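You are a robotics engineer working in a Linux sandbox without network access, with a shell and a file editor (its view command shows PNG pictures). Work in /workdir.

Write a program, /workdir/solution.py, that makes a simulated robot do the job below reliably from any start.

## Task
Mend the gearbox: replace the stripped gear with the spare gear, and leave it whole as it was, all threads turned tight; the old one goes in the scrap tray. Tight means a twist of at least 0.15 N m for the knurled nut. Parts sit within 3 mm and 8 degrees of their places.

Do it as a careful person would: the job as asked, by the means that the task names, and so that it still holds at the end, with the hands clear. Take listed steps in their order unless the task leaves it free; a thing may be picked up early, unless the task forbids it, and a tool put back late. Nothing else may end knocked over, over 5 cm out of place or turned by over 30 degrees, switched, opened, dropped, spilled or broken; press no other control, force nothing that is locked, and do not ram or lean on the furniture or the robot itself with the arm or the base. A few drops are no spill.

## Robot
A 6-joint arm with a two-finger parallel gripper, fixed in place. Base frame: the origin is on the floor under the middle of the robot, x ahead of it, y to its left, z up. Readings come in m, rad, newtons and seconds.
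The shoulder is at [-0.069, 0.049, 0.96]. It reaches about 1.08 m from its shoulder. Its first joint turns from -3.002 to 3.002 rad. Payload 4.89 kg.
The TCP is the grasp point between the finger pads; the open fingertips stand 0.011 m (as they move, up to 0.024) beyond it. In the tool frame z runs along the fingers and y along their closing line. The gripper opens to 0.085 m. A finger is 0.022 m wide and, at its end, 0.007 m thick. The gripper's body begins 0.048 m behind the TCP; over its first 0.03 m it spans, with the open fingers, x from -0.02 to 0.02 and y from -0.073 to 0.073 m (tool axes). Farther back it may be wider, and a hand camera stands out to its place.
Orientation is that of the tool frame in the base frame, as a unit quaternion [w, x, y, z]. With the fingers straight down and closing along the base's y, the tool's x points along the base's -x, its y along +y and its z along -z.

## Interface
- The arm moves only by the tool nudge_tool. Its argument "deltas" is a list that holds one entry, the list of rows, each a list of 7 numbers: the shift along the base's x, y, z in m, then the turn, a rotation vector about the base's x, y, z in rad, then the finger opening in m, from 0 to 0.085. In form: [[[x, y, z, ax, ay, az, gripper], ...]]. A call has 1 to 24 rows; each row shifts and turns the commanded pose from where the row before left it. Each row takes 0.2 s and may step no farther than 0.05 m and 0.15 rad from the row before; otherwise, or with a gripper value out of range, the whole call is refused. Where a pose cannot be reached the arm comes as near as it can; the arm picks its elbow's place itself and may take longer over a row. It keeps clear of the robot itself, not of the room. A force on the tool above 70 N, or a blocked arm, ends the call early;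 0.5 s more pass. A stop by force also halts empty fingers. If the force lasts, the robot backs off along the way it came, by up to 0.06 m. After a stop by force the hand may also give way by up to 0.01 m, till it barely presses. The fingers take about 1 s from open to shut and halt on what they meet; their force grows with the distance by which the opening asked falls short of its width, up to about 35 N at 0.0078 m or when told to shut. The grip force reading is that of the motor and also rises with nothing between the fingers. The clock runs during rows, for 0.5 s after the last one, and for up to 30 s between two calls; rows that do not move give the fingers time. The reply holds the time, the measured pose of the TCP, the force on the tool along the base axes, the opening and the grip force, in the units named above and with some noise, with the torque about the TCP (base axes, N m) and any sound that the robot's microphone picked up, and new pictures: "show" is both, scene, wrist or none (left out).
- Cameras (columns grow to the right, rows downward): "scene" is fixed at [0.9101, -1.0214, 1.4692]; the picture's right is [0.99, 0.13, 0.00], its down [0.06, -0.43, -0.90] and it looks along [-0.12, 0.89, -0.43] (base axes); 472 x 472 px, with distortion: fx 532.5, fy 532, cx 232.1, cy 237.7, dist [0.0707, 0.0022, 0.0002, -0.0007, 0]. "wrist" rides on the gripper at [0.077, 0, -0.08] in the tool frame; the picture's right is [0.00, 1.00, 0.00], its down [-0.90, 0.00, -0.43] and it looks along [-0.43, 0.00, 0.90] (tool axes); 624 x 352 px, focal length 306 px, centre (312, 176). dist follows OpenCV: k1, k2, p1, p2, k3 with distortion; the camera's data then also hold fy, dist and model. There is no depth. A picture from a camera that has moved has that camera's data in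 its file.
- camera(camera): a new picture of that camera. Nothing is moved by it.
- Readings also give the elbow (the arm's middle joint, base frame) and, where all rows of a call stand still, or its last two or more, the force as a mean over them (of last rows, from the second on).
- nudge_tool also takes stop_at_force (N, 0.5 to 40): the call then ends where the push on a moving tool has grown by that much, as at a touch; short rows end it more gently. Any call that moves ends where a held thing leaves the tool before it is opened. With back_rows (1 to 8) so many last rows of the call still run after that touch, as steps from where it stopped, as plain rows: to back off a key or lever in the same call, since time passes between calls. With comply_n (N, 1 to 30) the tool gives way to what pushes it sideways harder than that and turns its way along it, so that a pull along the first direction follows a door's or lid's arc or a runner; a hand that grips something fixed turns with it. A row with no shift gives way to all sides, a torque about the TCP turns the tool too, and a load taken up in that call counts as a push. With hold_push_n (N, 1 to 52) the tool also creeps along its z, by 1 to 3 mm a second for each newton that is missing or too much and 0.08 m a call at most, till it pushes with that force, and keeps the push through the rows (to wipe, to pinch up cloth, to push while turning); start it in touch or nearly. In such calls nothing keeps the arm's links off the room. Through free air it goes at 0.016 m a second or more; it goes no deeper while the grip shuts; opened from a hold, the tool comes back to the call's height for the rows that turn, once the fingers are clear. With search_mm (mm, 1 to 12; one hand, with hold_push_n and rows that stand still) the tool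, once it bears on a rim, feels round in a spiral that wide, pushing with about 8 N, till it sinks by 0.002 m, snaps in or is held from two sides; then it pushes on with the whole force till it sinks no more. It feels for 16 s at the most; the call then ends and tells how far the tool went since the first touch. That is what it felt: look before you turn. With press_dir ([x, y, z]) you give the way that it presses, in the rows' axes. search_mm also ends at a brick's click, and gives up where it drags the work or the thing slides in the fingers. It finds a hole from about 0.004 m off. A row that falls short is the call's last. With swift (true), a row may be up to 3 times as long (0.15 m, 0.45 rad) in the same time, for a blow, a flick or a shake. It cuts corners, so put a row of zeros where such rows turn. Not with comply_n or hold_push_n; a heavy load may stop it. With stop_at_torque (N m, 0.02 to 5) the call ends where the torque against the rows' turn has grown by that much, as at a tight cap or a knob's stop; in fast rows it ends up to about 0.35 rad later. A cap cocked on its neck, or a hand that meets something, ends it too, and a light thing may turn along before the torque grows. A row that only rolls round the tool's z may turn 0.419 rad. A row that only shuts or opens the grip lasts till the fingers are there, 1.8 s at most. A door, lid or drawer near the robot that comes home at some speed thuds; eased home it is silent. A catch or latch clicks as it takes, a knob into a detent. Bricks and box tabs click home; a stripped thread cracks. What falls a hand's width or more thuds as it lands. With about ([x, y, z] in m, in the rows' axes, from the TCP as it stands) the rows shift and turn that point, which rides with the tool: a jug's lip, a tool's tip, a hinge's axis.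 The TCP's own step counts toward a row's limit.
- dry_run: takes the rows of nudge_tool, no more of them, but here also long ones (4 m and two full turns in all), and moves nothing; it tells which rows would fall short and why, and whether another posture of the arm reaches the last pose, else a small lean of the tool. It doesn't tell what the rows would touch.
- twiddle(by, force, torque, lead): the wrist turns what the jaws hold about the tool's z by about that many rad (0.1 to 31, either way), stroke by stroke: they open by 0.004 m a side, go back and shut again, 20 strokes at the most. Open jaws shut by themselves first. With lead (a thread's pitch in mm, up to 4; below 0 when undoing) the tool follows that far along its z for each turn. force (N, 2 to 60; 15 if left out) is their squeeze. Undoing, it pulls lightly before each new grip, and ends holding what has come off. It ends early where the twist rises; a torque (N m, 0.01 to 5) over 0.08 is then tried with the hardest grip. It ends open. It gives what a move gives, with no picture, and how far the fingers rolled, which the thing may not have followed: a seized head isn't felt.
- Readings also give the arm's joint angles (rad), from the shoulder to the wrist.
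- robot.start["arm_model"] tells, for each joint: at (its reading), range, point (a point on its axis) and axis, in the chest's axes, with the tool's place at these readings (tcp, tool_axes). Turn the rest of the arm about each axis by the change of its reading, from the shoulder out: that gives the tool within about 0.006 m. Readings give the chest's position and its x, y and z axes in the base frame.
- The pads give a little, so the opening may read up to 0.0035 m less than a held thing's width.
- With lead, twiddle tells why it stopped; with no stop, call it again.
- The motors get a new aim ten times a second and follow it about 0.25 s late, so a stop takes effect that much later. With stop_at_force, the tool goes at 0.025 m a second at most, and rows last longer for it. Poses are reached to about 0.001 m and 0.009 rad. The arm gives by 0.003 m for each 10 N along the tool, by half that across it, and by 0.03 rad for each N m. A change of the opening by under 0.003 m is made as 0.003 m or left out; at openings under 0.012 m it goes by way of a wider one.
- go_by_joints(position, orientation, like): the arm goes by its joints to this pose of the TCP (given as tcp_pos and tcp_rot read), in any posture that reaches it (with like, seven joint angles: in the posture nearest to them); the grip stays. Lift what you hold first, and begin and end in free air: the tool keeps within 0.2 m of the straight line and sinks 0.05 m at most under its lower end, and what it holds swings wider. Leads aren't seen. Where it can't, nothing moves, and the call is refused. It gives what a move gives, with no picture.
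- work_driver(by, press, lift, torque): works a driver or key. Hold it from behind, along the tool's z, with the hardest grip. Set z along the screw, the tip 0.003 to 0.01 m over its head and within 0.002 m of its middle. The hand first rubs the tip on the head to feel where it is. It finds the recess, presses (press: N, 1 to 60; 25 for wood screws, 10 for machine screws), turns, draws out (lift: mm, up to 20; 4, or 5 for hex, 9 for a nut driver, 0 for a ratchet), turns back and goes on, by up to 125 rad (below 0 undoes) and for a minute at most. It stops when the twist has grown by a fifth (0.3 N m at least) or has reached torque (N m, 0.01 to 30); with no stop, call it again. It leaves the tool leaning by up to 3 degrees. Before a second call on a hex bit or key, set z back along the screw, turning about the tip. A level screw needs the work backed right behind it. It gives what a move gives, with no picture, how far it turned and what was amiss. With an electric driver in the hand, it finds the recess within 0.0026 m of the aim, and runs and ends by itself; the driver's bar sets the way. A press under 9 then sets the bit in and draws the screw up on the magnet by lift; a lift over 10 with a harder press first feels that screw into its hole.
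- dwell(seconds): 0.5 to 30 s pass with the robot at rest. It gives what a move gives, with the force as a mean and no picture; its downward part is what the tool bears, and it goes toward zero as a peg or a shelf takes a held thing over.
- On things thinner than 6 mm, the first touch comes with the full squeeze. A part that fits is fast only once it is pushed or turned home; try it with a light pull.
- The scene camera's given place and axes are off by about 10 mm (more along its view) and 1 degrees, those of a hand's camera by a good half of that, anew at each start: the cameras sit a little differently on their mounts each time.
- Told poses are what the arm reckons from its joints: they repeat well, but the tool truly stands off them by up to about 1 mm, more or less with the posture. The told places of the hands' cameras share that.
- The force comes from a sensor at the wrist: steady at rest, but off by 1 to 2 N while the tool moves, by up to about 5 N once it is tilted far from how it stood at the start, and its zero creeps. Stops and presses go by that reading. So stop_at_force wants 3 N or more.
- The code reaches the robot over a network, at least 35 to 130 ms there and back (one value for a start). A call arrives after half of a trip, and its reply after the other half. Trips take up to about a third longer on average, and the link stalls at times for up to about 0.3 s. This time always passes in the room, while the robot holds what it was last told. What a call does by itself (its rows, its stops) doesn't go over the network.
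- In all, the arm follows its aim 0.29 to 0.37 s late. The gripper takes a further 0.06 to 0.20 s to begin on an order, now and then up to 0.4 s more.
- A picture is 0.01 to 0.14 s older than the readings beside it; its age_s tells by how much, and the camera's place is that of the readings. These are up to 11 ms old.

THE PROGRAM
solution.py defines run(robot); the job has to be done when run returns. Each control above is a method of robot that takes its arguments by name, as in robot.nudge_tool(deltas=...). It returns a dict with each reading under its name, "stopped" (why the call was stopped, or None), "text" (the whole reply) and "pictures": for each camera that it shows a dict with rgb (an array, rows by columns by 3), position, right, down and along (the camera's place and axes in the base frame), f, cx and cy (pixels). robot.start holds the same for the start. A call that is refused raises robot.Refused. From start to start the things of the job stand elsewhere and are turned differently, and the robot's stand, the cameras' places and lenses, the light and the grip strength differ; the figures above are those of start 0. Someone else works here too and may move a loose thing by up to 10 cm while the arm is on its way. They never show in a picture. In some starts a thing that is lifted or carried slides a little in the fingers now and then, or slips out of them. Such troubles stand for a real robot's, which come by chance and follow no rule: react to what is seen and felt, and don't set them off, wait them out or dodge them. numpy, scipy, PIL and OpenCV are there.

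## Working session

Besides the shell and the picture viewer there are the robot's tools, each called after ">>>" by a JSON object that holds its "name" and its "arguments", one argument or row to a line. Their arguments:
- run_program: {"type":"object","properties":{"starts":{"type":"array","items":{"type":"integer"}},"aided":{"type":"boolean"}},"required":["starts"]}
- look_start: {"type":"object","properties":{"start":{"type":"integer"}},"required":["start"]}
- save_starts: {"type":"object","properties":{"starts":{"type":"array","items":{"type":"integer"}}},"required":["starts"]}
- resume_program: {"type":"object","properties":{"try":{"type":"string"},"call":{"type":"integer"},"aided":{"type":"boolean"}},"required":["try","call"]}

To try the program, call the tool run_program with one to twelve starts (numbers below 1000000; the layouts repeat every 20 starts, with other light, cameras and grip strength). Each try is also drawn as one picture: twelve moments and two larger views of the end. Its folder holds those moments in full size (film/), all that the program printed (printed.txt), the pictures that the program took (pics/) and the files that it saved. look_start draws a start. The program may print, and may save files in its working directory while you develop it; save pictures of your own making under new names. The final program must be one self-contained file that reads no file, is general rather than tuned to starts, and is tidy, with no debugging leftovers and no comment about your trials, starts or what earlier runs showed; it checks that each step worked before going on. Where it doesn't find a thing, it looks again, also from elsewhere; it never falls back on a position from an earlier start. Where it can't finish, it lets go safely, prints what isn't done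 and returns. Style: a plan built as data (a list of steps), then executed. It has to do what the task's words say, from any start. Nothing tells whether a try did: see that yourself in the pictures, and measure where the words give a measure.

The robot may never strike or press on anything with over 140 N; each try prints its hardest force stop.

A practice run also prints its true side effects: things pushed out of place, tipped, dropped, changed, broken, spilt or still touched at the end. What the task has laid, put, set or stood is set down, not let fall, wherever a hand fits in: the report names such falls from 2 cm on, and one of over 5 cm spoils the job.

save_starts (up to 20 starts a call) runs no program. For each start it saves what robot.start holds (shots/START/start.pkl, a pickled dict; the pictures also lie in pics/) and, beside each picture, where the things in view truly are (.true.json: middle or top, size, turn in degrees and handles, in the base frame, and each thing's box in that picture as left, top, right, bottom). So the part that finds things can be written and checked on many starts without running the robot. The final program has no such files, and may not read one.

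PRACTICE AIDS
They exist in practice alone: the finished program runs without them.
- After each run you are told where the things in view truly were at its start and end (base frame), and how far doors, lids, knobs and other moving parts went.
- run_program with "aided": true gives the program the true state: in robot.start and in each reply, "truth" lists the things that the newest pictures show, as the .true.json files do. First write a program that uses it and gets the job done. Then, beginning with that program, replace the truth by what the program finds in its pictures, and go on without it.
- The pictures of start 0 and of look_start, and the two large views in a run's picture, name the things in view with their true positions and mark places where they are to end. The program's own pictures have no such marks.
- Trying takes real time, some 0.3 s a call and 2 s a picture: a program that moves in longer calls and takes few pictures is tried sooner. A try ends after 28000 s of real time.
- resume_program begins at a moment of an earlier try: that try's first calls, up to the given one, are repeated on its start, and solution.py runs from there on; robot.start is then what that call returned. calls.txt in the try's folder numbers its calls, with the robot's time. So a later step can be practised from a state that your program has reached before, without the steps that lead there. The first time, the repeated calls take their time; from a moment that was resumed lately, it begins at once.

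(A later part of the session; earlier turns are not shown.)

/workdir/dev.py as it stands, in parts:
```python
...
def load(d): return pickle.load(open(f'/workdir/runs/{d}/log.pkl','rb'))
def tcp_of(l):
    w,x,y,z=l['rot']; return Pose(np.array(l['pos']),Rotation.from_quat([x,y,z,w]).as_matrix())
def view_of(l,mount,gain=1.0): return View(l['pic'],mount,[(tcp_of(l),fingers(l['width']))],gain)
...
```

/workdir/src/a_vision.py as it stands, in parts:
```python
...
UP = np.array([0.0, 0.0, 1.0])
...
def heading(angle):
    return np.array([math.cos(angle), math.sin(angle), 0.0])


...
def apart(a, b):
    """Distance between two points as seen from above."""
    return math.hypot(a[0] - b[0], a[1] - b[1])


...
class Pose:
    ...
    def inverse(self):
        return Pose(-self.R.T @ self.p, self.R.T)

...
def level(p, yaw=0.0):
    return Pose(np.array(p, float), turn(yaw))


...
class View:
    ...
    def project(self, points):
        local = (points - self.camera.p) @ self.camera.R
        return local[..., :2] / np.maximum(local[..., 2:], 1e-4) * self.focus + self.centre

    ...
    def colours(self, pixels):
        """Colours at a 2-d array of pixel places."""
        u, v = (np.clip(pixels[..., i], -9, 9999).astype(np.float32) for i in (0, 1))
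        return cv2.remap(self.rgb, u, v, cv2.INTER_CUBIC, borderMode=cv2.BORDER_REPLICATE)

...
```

View /workdir/tmp/s.png

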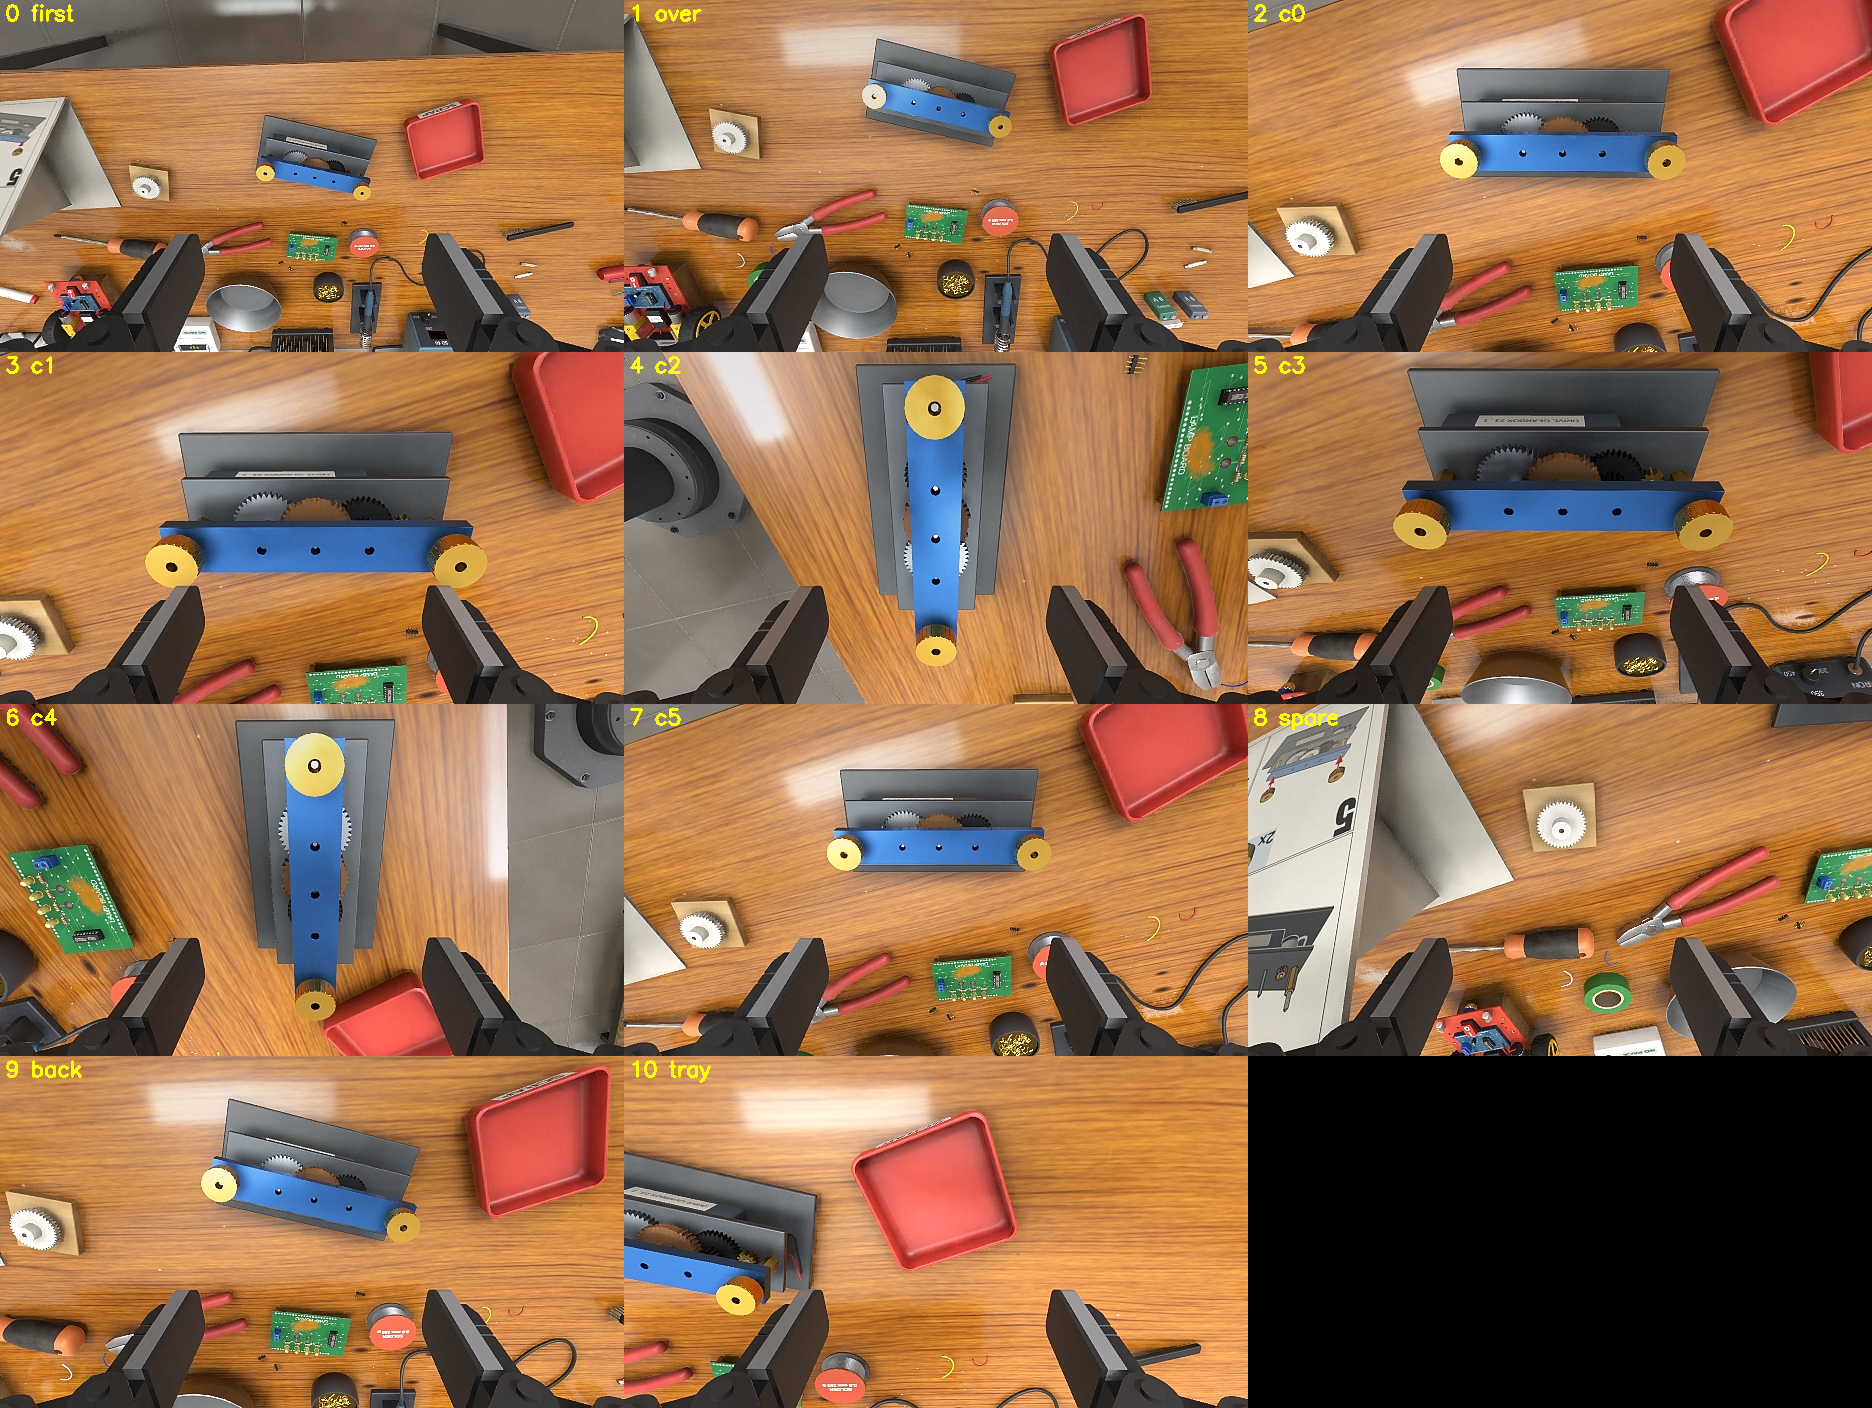

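```bash
cd /workdir && ls runs/008_start23 && cat > t9.py <<'EOF'
exec(open('dev.py').read())
import json
cal=pickle.load(open('tmp/cal008.pkl','rb'))
for d,(p,yaw,M) in cal.items():
    L=load(d[5:]); out=[]
    for i in (0,2):
        v=view_of(L[i],M); G=level(p,yaw); T={o['name']:o for o in L[0]['truth']}
        def col(P): return np.median(v.colours(v.project(np.array(P))[None])[0],0).astype(int).tolist()
        rgb=v.rgb.reshape(-1,3); w=rgb[(rgb[:,0]>1.2*rgb[:,1])&(rgb[:,1]>1.3*rgb[:,2])]
        s=np.array(T['spare gear']['centre']); t=np.array(T['scrap']['top'])
        out=['wood',np.median(w,0).astype(int).tolist(),'bridge',col(G([[x,0.005,0.069] for x in (-.04,-.013,.013,.04)])),'nuts',[col(G([[s_*0.066+a,b,0.084] for a,b in ((.007,0),(-.007,0),(0,.007),(0,-.007))])) for s_ in (1,-1)],'base',col(G([[x,0.04*np.sign(G.inverse()(v.camera.p)[1]),0.007] for x in (-.05,0,.05)]))]
        if i==0: out+=['spare',col([s+0.013*heading(a)+UP*0.002 for a in range(6)]),'tray',col([t+0.02*heading(a) for a in range(6)])]
        print(d[-2:],*out)
    print(L[0]['pos'],np.round(tcp_of(L[0]).R[:,2],2))
for k in range(20):
    S=pickle.load(open(f'shots/{k}/start.pkl','rb')); c=S['pictures']['scene']; p=np.array(c['position']); a=np.array(c['along']); q=p+a*(0.75-p[2])/a[2]
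    T={o['name']:o for o in json.load(open(f'shots/{k}/pics/000_scene.true.json'))['things']}
    b=lambda x:round(math.degrees(math.atan2(x[1],x[0])))
    g=T['gearbox']
    print(k,'aim',b(q),round(np.hypot(*q[:2]),2),'box',b(g['centre']),round(np.hypot(*g['centre'][:2]),2),g['yaw'],[ (n,b(T[n].get('centre',T[n].get('top')))) for n in ('spare gear','scrap') if n in T],'old', round(apart(T['stripped gear']['centre'],g['centre']),3) if 'stripped gear' in T else None,'tcp',S['tcp_pos'],S['tcp_rot'],S['joint angles'][0],S['joint angles'][6])
EOF
python t9.py
```

```text
calls.txt
film
film.png
log.pkl
pics
printed.txt
solution.py
22 wood [151, 92, 47] bridge [47, 87, 142] nuts [[192, 146, 57], [184, 139, 53]] base [76, 74, 73] spare [171, 161, 146] tray [199, 69, 59]
22 wood [158, 97, 51] bridge [49, 92, 150] nuts [[234, 181, 73], [173, 130, 48]] base [81, 78, 76]
[0.6245, 0.3418, 1.0999] [ 0.09  0.05 -0.99]
23 wood [193, 128, 69] bridge [67, 130, 209] nuts [[238, 207, 100], [227, 185, 77]] base [102, 106, 108] spare [230, 227, 219] tray [226, 91, 82]
23 wood [203, 137, 78] bridge [67, 129, 207] nuts [[254, 245, 145], [218, 173, 71]] base [108, 112, 114]
[0.5367, 0.4561, 1.0997] [ 0.07  0.07 -1.  ]
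24 wood [173, 105, 51] bridge [74, 130, 204] nuts [[249, 195, 78], [248, 194, 81]] base [108, 103, 101] spare [240, 228, 209] tray [216, 75, 63]
24 wood [164, 98, 47] bridge [54, 93, 150] nuts [[253, 195, 76], [151, 106, 37]] base [109, 107, 104]
[0.6199, 0.349, 1.1] [ 0.09  0.05 -0.99]
25 wood [194, 123, 64] bridge [68, 127, 208] nuts [[254, 208, 89], [234, 181, 75]] base [102, 101, 104] spare [234, 225, 213] tray [241, 84, 73]
25 wood [186, 117, 62] bridge [65, 119, 197] nuts [[254, 231, 117], [212, 163, 67]] base [96, 94, 96]
[0.5442, 0.448, 1.1006] [ 0.07  0.07 -0.99]
26 wood [165, 106, 56] bridge [76, 141, 221] nuts [[253, 253, 174], [229, 179, 70]] base [92, 92, 90] spare [212, 207, 190] tray [217, 75, 63]
26 wood [154, 99, 56] bridge [64, 123, 195] nuts [[254, 239, 132], [202, 157, 60]] base [74, 74, 73]
[0.644, 0.3073, 1.1] [ 0.09  0.05 -1.  ]
27 wood [147, 94, 52] bridge [60, 116, 197] nuts [[235, 201, 99], [195, 153, 65]] base [81, 83, 89] spare [197, 195, 191] tray [191, 67, 61]
27 wood [143, 91, 50] bridge [45, 89, 156] nuts [[215, 172, 74], [161, 127, 51]] base [69, 70, 75]
[0.6368, 0.3207, 1.0998] [ 0.08  0.05 -1.  ]
28 wood [180, 122, 65] bridge [78, 157, 241] nuts [[250, 222, 106], [251, 227, 110]] base [111, 118, 119] spare [236, 239, 230] tray [228, 86, 74]
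28 wood [172, 116, 60] bridge [48, 97, 159] nuts [[238, 201, 83], [161, 128, 50]] base [106, 111, 110]
[0.6379, 0.3184, 1.0999] [ 0.08  0.05 -1.  ]
29 wood [164, 109, 59] bridge [63, 124, 208] nuts [[222, 182, 78], [230, 190, 83]] base [93, 97, 105] spare [225, 228, 222] tray [209, 79, 73]
29 wood [153, 101, 55] bridge [42, 87, 152] nuts [[213, 173, 74], [151, 117, 46]] base [91, 96, 101]
[0.6306, 0.3315, 1.1003] [ 0.08  0.05 -1.  ]
31 wood [169, 110, 58] bridge [55, 107, 177] nuts [[214, 172, 69], [208, 166, 66]] base [83, 87, 88] spare [209, 209, 196] tray [218, 79, 69]
31 wood [160, 105, 56] bridge [47, 91, 151] nuts [[218, 180, 74], [161, 126, 47]] base [91, 94, 94]
[0.5971, 0.3834, 1.0999] [ 0.08  0.05 -1.  ]
33 wood [204, 134, 74] bridge [93, 176, 254] nuts [[254, 254, 142], [254, 203, 84]] base [117, 120, 122] spare [254, 254, 254] tray [255, 100, 87]
33 wood [192, 125, 66] bridge [55, 107, 178] nuts [[254, 214, 90], [196, 153, 59]] base [111, 113, 114]
[0.6114, 0.3628, 1.1001] [ 0.08  0.06 -1.  ]
35 wood [176, 113, 56] bridge [53, 99, 157] nuts [[195, 150, 56], [208, 164, 61]] base [78, 81, 79] spare [207, 205, 183] tray [226, 82, 68]
35 wood [173, 112, 57] bridge [48, 92, 149] nuts [[227, 181, 69], [166, 125, 45]] base [101, 104, 99]
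[0.5593, 0.4318, 1.0999] [ 0.08  0.07 -0.99]
39 wood [167, 109, 59] bridge [58, 114, 192] nuts [[204, 162, 68], [223, 180, 77]] base [91, 94, 99] spare [209, 208, 203] tray [211, 76, 68]
39 wood [154, 102, 57] bridge [44, 85, 147] nuts [[192, 152, 64], [176, 138, 56]] base [91, 94, 98]
[0.5556, 0.4358, 1.0997] [ 0.07  0.06 -1.  ]
0 aim 33 0.86 box 31 0.86 -66.0 [('spare gear', 19), ('scrap', 45)] old 0.0 tcp [0.1225, 0.5394, 1.038] [0.0, 0.0, 1.0, 0.0] 1.206 1.206
1 aim 28 0.79 box 43 0.85 -20.0 [('spare gear', 31), ('scrap', 57)] old 0.0 tcp [0.5553, 0.1545, 1.0494] [0.002, -0.002, 1.0, -0.001] 0.042 0.038
2 aim 14 1.12 box 29 0.89 -66.0 [('spare gear', 21), ('scrap', 43)] old 0.0 tcp [0.4508, 0.402, 1.014] [0.0, 0.0, 1.0, 0.0] 0.559 0.559
3 aim 37 0.58 box 41 0.84 -60.0 [('spare gear', 25), ('scrap', 54)] old 0.0 tcp [0.56, 0.0201, 1.0715] [0.0, 0.001, 1.0, 0.0] -0.23 -0.229
4 aim 56 3.63 box 30 0.83 -21.0 [('spare gear', 21), ('scrap', 47)] old 0.0 tcp [0.4294, 0.3428, 1.0787] [0.0, 0.0, 1.0, 0.0] 0.478 0.48
5 aim 24 1.28 box 40 0.86 -67.0 [('spare gear', 31), ('scrap', 53)] old 0.0 tcp [0.5269, 0.1905, 1.0254] [0.0, -0.001, 1.0, 0.0] 0.119 0.117
6 aim 25 0.76 box 26 0.76 -90.0 [('scrap', 50)] old 0.0 tcp [0.3375, 0.44, 1.08] [0.0, 0.0, 1.0, 0.0] 0.747 0.747
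7 aim 24 0.83 box 27 0.75 -57.0 [('spare gear', 16), ('scrap', 47)] old 0.0 tcp [0.4985, 0.2402, 1.0065] [0.0, 0.001, 1.0, 0.0] 0.23 0.23
8 aim 31 0.97 box 27 0.78 -30.0 [('spare gear', 17), ('scrap', 47)] old 0.0 tcp [0.5648, 0.3003, 1.0481] [0.001, 0.0, 1.0, 0.0] 0.307 0.305
9 aim 19 0.88 box 28 0.82 -16.0 [('spare gear', 18), ('scrap', 43)] old 0.0 tcp [0.5569, 0.0639, 1.0061] [0.0, 0.0, 1.0, -0.001] -0.143 -0.143
10 aim 22 1.1 box 40 0.82 -70.0 [('spare gear', 28), ('scrap', 54)] old 0.0 tcp [0.192, 0.5848, 1.0463] [0.0, 0.0, 1.0, 0.0] 1.124 1.124
11 aim 4 1.39 box 33 0.9 -45.0 [('spare gear', 23), ('scrap', 48)] old 0.0 tcp [0.5572, -0.0589, 1.0628] [0.0, 0.0, 1.0, 0.0] -0.389 -0.387
12 aim 25 0.89 box 31 0.8 -62.0 [('spare gear', 18), ('scrap', 46)] old 0.0 tcp [0.4714, 0.3108, 1.0291] [-0.002, 0.002, 1.0, 0.003] 0.38 0.384
13 aim 51 1.23 box 31 0.72 -36.0 [('spare gear', 21), ('scrap', 49)] old 0.0 tcp [0.5636, 0.2545, 1.0608] [0.0, -0.001, 1.0, 0.0] 0.229 0.227
14 aim 37 0.62 box 33 0.87 -44.0 [('spare gear', 21), ('scrap', 46)] old 0.0 tcp [0.3778, 0.2899, 1.0184] [-0.001, -0.001, 1.0, 0.0] 0.422 0.421
15 aim 38 0.89 box 38 0.93 -26.0 [('spare gear', 26), ('scrap', 51)] old 0.0 tcp [0.2129, 0.5562, 1.0847] [0.0, 0.0, 1.0, 0.0] 1.068 1.068
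16 aim 23 1.26 box 41 0.88 -98.0 [('spare gear', 26), ('scrap', 54)] old 0.0 tcp [0.4087, 0.3346, 1.0155] [0.0, 0.0, 1.0, 0.0] 0.483 0.483
17 aim 34 0.62 box 40 0.92 -39.0 [('spare gear', 28), ('scrap', 51)] old 0.0 tcp [0.5028, 0.1192, 1.1057] [0.0, -0.001, 1.0, 0.0] -0.033 -0.035
18 aim 60 0.66 box 34 0.82 -55.0 [('spare gear', 25), ('scrap', 50)] old 0.0 tcp [0.125, 0.5888, 1.0425] [0.0, 0.0, 1.0, 0.0] 1.232 1.232
19 aim 36 0.89 box 39 0.83 4.0 [('spare gear', 27)] old 0.0 tcp [0.2675, 0.5265, 1.0981] [0.0, 0.0, 1.0, 0.001] 0.956 0.956
```

```bash
cd /workdir && for r in 004 013; do sed -n '/^def run/,$p' runs/${r}_start0/solution.py; done; grep -n "pull\|lift" runs/004_start0/printed.txt runs/005_start0/printed.txt | cut -c1-260 | head -30; grep -h -o "stopped[^.]*\|[a-z ]*left the tool[^.]*" runs/*/printed.txt | sort | uniq -c | sort -rn | head -20
```

```text
def run(robot):
    a=A(robot)
    gb=a.T('gearbox')[0]; c=np.array(gb['centre']); psi=math.radians(gb['yaw'])
    u=np.array([math.cos(psi),math.sin(psi),0]); n=np.array([-u[1],u[0],0])
    nuts=[np.array(o['centre']) for o in a.T('knurled nut')]
    R=down(psi+math.pi/2)
    a.go([c[0],c[1],1.0],R,g=0.04)
    p=nuts[0]
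    a.go([p[0],p[1],0.88],R,g=0.04); a.pic('above nut')
    a.go([p[0],p[1],0.8445],R,g=0.04,stop_at_force=6); a.pic('at nut')
    for i in range(3):
        r=robot.twiddle(by=-31,force=20,torque=0.6,lead=-1.0); print(r['text']); print(r.keys()); a.note(r)
        a.pic('tw'); print(a.T('knurled nut'))
        if r['stopped'] or r['grip_force']>5: break
def run(robot):
    a=A(robot); a.g=0.0
    c=np.array([0.7319,0.4418]); yaw=math.radians(-66)
    u=np.array([math.cos(yaw),math.sin(yaw)]); v=np.array([-u[1],u[0]])
    s=c-0.066*u
    def T(): 
        a.pic('o'); print('     ',[(o['centre'],o['yaw'],o['tilt']) for o in a.truth if o['name']=='gearbox' or (o['name']=='knurled nut' and o['centre'][2]>0.8)])
    a.rel(g=0.033,still=1); T()
    a.go([*s,0.8495],down(yaw+math.pi/2),still=1)
    z=0.8495
    for k in range(8):
        q=a.r['joint angles'][6]
        a.roll(-2.8-q,tag='back')
        e=np.array([*s,z])-a.r['tcp_pos']
        a.rel(g=0,tag='grip')
        n=14
        r=a.rows([[0,0,-0.0008*5.6/6.283/n,*(a.R[:,2]*5.6/n),0]]*n,tag='TURN',stop_at_torque=0.12)
        z-=0.0008*5.6/6.283
        T()
        a.rel(g=0.033)
        if r['stopped']: break
    q=a.r['joint angles'][6]
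    a.roll(0-q,tag='back')
    for k in range(3):
        r=robot.twiddle(by=6,force=20,torque=0.3,lead=0.8); a.note(r,'TW'); print(r['text'][-500:]); a.sync(); T()
runs/005_start0/printed.txt:1:lift time_s=201.7 tcp_pos=[0.7046, 0.5017, 0.8866] force=[-0.7, 0.3, -1.1] ft_torque=[-0.04, -0.09, 0.01] width=0.0235 grip_force=34.1 ["joints allow a turn about the tool's z of: [5.76, -0.349]"]
runs/005_start0/printed.txt:17:lift time_s=412.7 tcp_pos=[0.7598, 0.3813, 0.8846] force=[-1.1, 0.5, -1.1] ft_torque=[-0.08, -0.15, 0.01] width=0.0235 grip_force=34.9 ["joints allow a turn about the tool's z of: [5.76, -0.349]"]
runs/005_start0/printed.txt:29:lift time_s=436.4 tcp_pos=[0.7314, 0.4419, 0.8633] force=[-0.1, 0.0, -1.7] ft_torque=[0.0, -0.02, 0.0] width=0.0259 grip_force=34.7 ["joints allow a turn about the tool's z of: [1.396, -4.538]"]
     23 stopped in row 1: the force on the tool changed by as much as was asked; the commanded pose now lies on the row's line, as far along as the tool got
     12 stopped': None, 'text': 'would fall short: row 1 (row 1: joint 3 at its end (1 is at the shoulder); short by 0
      5 stopped in row 5: the force on the tool changed by as much as was asked; the commanded pose now lies on the row's line, as far along as the tool got
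      4 stopped: the twist at the wrist rose to the torque asked for
      4 stopped in row 1: the force on the tool changed by as much as was asked; the commanded pose now lies on the row's line, as far along as the tool got"]
      4 stopped in row 16: the force on the tool changed by as much as was asked; the commanded pose now lies on the row's line, as far along as the tool got
      3 stopped in row 8: the force on the tool changed by as much as was asked; the commanded pose now lies on the row's line, as far along as the tool got
      2 stopped', 'text', 'time_s', 'tcp_pos', 'tcp_rot', 'force', 'mean force', 'ft_torque', 'width', 'grip_force', 'joint angles', 'elbow', 'chest position', 'chest axes', 'fingers rolled', 'strokes', 'truth', 'pictures'])
      1 stopped: it has come off its thread and is still held']
      1 stopped: it has come off its thread and is still held
      1 stopped', 'text', 'time_s', 'tcp_pos', 'tcp_rot', 'force', 'ft_torque', 'width', 'grip_force', 'joint angles', 'elbow', 'chest position', 'chest axes', 'fingers rolled', 'strokes', 'truth', 'pictures'])
      1 stopped', 'text', 'taken', 'truth', 'pictures'])
      1 stopped in row 9: the force on the tool changed by as much as was asked; the commanded pose now lies on the row's line, as far along as the tool got
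      1 stopped in row 5: the held thing left the tool; the commanded pose is now the measured one']
      1 stopped in row 13: the torque grew by the amount asked; the commanded pose is now the measured one
      1 stopped in row 13: the force on the tool changed by as much as was asked; the commanded pose now lies on the row's line, as far along as the tool got
      1 stopped in row 10: the force on the tool changed by as much as was asked; the commanded pose now lies on the row's line, as far along as the tool got
```

```bash
cd /workdir && sed -n '/^def run/,$p' runs/008_start23/solution.py; sed -n '/^def run/,$p' runs/012_start0/solution.py; tail -40 runs/012_start0/printed.txt | cut -c1-250
```

```text
def run(robot):
    a=A(robot)
    gb=a.T('gearbox')[0]; c=np.array(gb['centre']); psi=math.radians(gb['yaw'])
    h=math.atan2(c[1],c[0]-0.06); e=np.array([math.cos(h),math.sin(h),0])
    def view(p,ps,tag,tilt=0):
        R=down(ps,tilt); a.go(pull_in(p,R),R,still=1); a.pic(tag)
    view([0.06+0.66*e[0],0.66*e[1],1.1],h,'first',-0.1)
    print(robot.dry_run(deltas=[[[0.3,0.2,0,0,0,0,0.08]]]))
    view([c[0],c[1],1.06],h,'over')
    sp=np.array(a.T('spare gear')[0]['centre']); tr=np.array(a.T('scrap')[0]['top'])
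    view([c[0],c[1],0.93],psi+math.pi/2,'c0')
    view([c[0],c[1],0.87],psi+math.pi/2,'c1')
    view([c[0],c[1],0.88],psi,'c2')
    view([c[0],c[1],0.88],psi+math.pi/2,'c3',-0.3)
    view([c[0],c[1],0.88],psi+math.pi,'c4')
    view([c[0],c[1],0.95],psi+math.pi/2,'c5')
    hs=math.atan2(sp[1],sp[0]-0.06); es=np.array([math.cos(hs),math.sin(hs),0])
    view(sp-0.02*es+[0,0,0.17],hs,'spare',-0.15)
    a.P('spare gear','gearbox','scrap tray')
    view([c[0],c[1],0.95],h,'back')
    view(tr+[0,0,0.15],h,'tray')
    a.P('spare gear','gearbox','scrap tray')
def run(robot):
    a=A(robot); a.g=0.0
    c=np.array([0.7319,0.4418]); yaw=math.radians(-66)
    R=down(yaw); a.R=R
    u=np.array([math.cos(yaw),math.sin(yaw)]); v=np.array([-u[1],u[0]])
    for off,dy in ((0.0012*u,0),(-0.0012*u,0),(0.002*u,0),(0.0012*v,0),(-0.0012*v,0),(-0.002*v,0),(0*u,0.02),(0*u,-0.02)):
        a.go([*(c+off),0.856],down(yaw+dy),still=1)
        a.go([*(c+off),0.833],stop_at_force=4,step=0.0015,tag=f'DOWN {off.round(4)} {dy}')
        a.pic('o'); a.P('gearbox bridge')
        a.go([*(c+off),0.858],down(yaw+dy),step=0.01)
    a.go([*c,0.856],R,still=1)
    a.go([*c,0.833],stop_at_force=4,step=0.0015,tag='DOWN'); a.pic('in'); a.P('gearbox bridge')
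    a.rel(g=0.04,still=2); a.go([*c,0.87],R,step=0.02); a.pic('left'); a.P('gearbox bridge','gearbox')
    n=np.array([0.6378,0.4712])
    R=down(yaw+math.pi/2)
    a.go([*n,0.87],R); a.go([*n,0.80],still=1); a.pic('nut'); a.go([*n,0.776],step=0.01,still=1); a.rel(g=0,still=2,tag='grip'); a.pic('grip'); a.P('knurled nut')
    s=c-0.066*u
    a.go([*n,0.865],step=0.02); a.go([*s,0.865],step=0.02); a.go([*s,0.857],still=2); a.pic('over'); a.P('knurled nut')
    for off in (0.001*u,-0.001*u,0.001*v,-0.001*v,0.002*u,-0.002*v):
        a.go([*(s+off),0.857],R,still=1)
        a.go([*(s+off),0.845],stop_at_force=4,step=0.001,tag=f'DOWN {off.round(4)}')
        a.pic('o'); a.P('knurled nut')
        a.go([*(s+off),0.858],R,step=0.01)
    a.go([*s,0.857],R,still=1); a.pic('over')
 t=685.0 p=[0.6363, 0.4713, 0.7755] e=[-1.5, 0.1, -0.5] er=[3, -3, -6] q7=0.089 F=[-0.4, 0.6, 0.1] T=[-0.08, -0.06, 0.0] w=0.0405 gf=0.2
grip t=686.8 p=[0.6363, 0.4713, 0.7755] e=[-1.5, 0.1, -0.5] er=[3, -3, -6] q7=0.089 F=[-0.54, 0.82, 0.18] T=[-0.1, -0.05, 0.01] w=0.0235 gf=34.5
    knurled nut [0.637, 0.472, 0.758] -67.0 tilt 0 [0.75, 0.765]
    knurled nut [0.837, 0.418, 0.757] -66.0 tilt 0 [0.75, 0.765]
 t=688.6 p=[0.6366, 0.4711, 0.8646] e=[-1.2, -0.1, -0.4] er=[3, -3, -6] q7=0.089 F=[-0.3, 0.5, 0.0] T=[-0.07, -0.04, 0.0] w=0.0235 gf=34.4
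 t=690.2 p=[0.7037, 0.5014, 0.8646] e=[-1.4, -0.7, -0.4] er=[3, -3, -6] q7=0.082 F=[-0.9, 0.3, -0.7] T=[-0.04, -0.15, 0.01] w=0.0235 gf=34.9
 t=691.5 p=[0.7037, 0.5015, 0.8567] e=[-1.4, -0.6, -0.3] er=[3, -3, -6] q7=0.082 F=[-0.21, 0.94, -0.11] T=[-0.15, -0.05, 0.02] w=0.0235 gf=34.2
    knurled nut [0.705, 0.502, 0.839] -67.0 tilt 0 [0.831, 0.846]
    knurled nut [0.837, 0.418, 0.757] -66.0 tilt 0 [0.75, 0.765]
 t=692.8 p=[0.7045, 0.5008, 0.8565] e=[-1.0, -0.4, -0.5] er=[3, -3, -6] q7=0.08 F=[-0.4, 1.1, -0.1] T=[-0.15, -0.05, 0.02] w=0.0235 gf=34.8
DOWN [ 0.0004 -0.0009] t=695.4 p=[0.704, 0.5014, 0.8492] e=[-1.5, 0.2, 4.2] er=[3, -3, -6] q7=0.082 F=[-0.2, 1.5, -2.5] T=[-0.1, -0.03, -0.01] w=0.0235 gf=34.7 stopped in row 10: the force on the tool changed by as much as was asked; the commanded po
    knurled nut [0.705, 0.502, 0.831] -67.0 tilt 0 [0.824, 0.839]
    knurled nut [0.837, 0.418, 0.757] -66.0 tilt 0 [0.75, 0.765]
 t=696.4 p=[0.7061, 0.5007, 0.8582] e=[0.6, -0.5, 0.2] er=[3, -3, 4] q7=0.072 F=[-0.2, -0.1, -0.9] T=[0.04, -0.04, 0.02] w=0.0235 gf=35.1
 t=697.6 p=[0.7051, 0.5022, 0.8573] e=[0.5, -0.8, 0.3] er=[3, -3, 4] q7=0.073 F=[0.5, 0.2, -0.1] T=[-0.01, 0.05, 0.01] w=0.0235 gf=35.2
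DOWN [-0.0004  0.0009] t=700.9 p=[0.7047, 0.502, 0.8492] e=[0.1, -1.0, 4.2] er=[3, -3, 4] q7=0.075 F=[-0.4, 1.0, 0.3] T=[-0.12, -0.08, 0.01] w=0.0235 gf=35.3 stopped in row 13: the force on the tool changed by as much as was asked; the commanded pose
    knurled nut [0.706, 0.502, 0.831] -66.0 tilt 0 [0.824, 0.839]
    knurled nut [0.837, 0.418, 0.757] -66.0 tilt 0 [0.75, 0.765]
 t=701.9 p=[0.705, 0.5031, 0.8583] e=[0.4, 0.1, 0.3] er=[1, 4, 4] q7=0.075 F=[-0.2, 0.1, -0.6] T=[-0.01, -0.05, 0.02] w=0.0235 gf=35.2
 t=703.1 p=[0.7065, 0.5029, 0.8569] e=[0.5, 0.4, -0.1] er=[-3, 3, 2] q7=0.075 F=[-0.2, 1.2, 0.2] T=[-0.16, -0.04, 0.01] w=0.0235 gf=35.0
DOWN [0.0009 0.0004] t=705.4 p=[0.7066, 0.503, 0.8534] e=[0.6, 0.5, 8.4] er=[-3, 3, 2] q7=0.075 F=[0.2, 0.6, 0.4] T=[-0.05, -0.01, 0.02] w=0.0235 gf=34.7 stopped in row 9: the force on the tool changed by as much as was asked; the commanded pose now 
    knurled nut [0.707, 0.503, 0.835] -66.0 tilt 0 [0.828, 0.843]
    knurled nut [0.837, 0.418, 0.757] -66.0 tilt 0 [0.75, 0.765]
 t=706.4 p=[0.7055, 0.503, 0.8574] e=[-0.5, 0.5, -0.6] er=[-3, 3, 2] q7=0.077 F=[0.1, 0.4, -0.9] T=[-0.05, 0.02, 0.01] w=0.0235 gf=34.8
 t=707.6 p=[0.704, 0.5017, 0.8567] e=[-0.1, 0.0, -0.3] er=[-3, 3, 2] q7=0.075 F=[-0.3, -0.3, -1.0] T=[0.06, -0.05, 0.01] w=0.0235 gf=34.7
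DOWN [-0.0009 -0.0004] t=709.7 p=[0.704, 0.5015, 0.8532] e=[-0.1, -0.2, 8.2] er=[-3, 3, 2] q7=0.075 F=[0.3, 1.2, 0.6] T=[-0.13, 0.01, 0.01] w=0.0235 gf=35.0 stopped in row 8: the force on the tool changed by as much as was asked; the commanded pose n
    knurled nut [0.705, 0.502, 0.835] -66.0 tilt 0 [0.828, 0.843]
    knurled nut [0.837, 0.418, 0.757] -66.0 tilt 0 [0.75, 0.765]
 t=710.8 p=[0.7039, 0.5015, 0.8583] e=[-0.2, -0.2, 0.3] er=[-1, -4, -8] q7=0.086 F=[-0.6, 0.6, -0.7] T=[-0.07, -0.08, -0.01] w=0.0235 gf=34.7
 t=711.9 p=[0.7052, 0.5007, 0.8572] e=[-0.7, 0.4, 0.2] er=[-1, -4, -8] q7=0.084 F=[-0.8, 0.7, -0.5] T=[-0.09, -0.12, 0.01] w=0.0235 gf=34.9
DOWN [ 0.0008 -0.0018] t=714.1 p=[0.7057, 0.5008, 0.8534] e=[-0.2, 0.5, 8.4] er=[-1, -4, -8] q7=0.084 F=[0.0, 0.8, 0.9] T=[-0.07, -0.03, 0.01] w=0.0235 gf=34.5 stopped in row 8: the force on the tool changed by as much as was asked; the commanded pos
    knurled nut [0.707, 0.501, 0.835] -67.0 tilt 0 [0.828, 0.843]
    knurled nut [0.837, 0.418, 0.757] -66.0 tilt 0 [0.75, 0.765]
 t=715.3 p=[0.7057, 0.4996, 0.8576] e=[-0.2, -0.7, -0.4] er=[7, -5, 2] q7=0.072 F=[0.1, 0.7, -0.3] T=[-0.08, 0.01, -0.01] w=0.0235 gf=35.0
 t=716.5 p=[0.7028, 0.5012, 0.8569] e=[-0.4, -0.1, -0.1] er=[7, -5, 2] q7=0.075 F=[-0.4, 0.0, -0.4] T=[0.02, -0.07, -0.01] w=0.0235 gf=34.3
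DOWN [-0.0018 -0.0008] t=718.6 p=[0.7031, 0.5007, 0.8532] e=[-0.1, -0.6, 8.2] er=[7, -5, 2] q7=0.073 F=[-0.8, 0.4, 0.3] T=[-0.03, -0.14, 0.02] w=0.0235 gf=35.0 stopped in row 8: the force on the tool changed by as much as was asked; the commanded pos
    knurled nut [0.704, 0.501, 0.835] -66.0 tilt 1 [0.828, 0.843]
    knurled nut [0.837, 0.418, 0.757] -66.0 tilt 0 [0.75, 0.765]
 t=719.8 p=[0.7032, 0.5019, 0.8583] e=[-0.0, 0.6, 0.3] er=[-3, 3, 2] q7=0.077 F=[-0.3, 0.7, 0.0] T=[-0.08, -0.06, 0.0] w=0.0235 gf=34.4
 t=720.9 p=[0.705, 0.5021, 0.8571] e=[-0.1, 0.0, 0.1] er=[-1, 4, 2] q7=0.075 F=[-0.1, 1.0, -0.9] T=[-0.14, -0.03, 0.01] w=0.0235 gf=34.7
```

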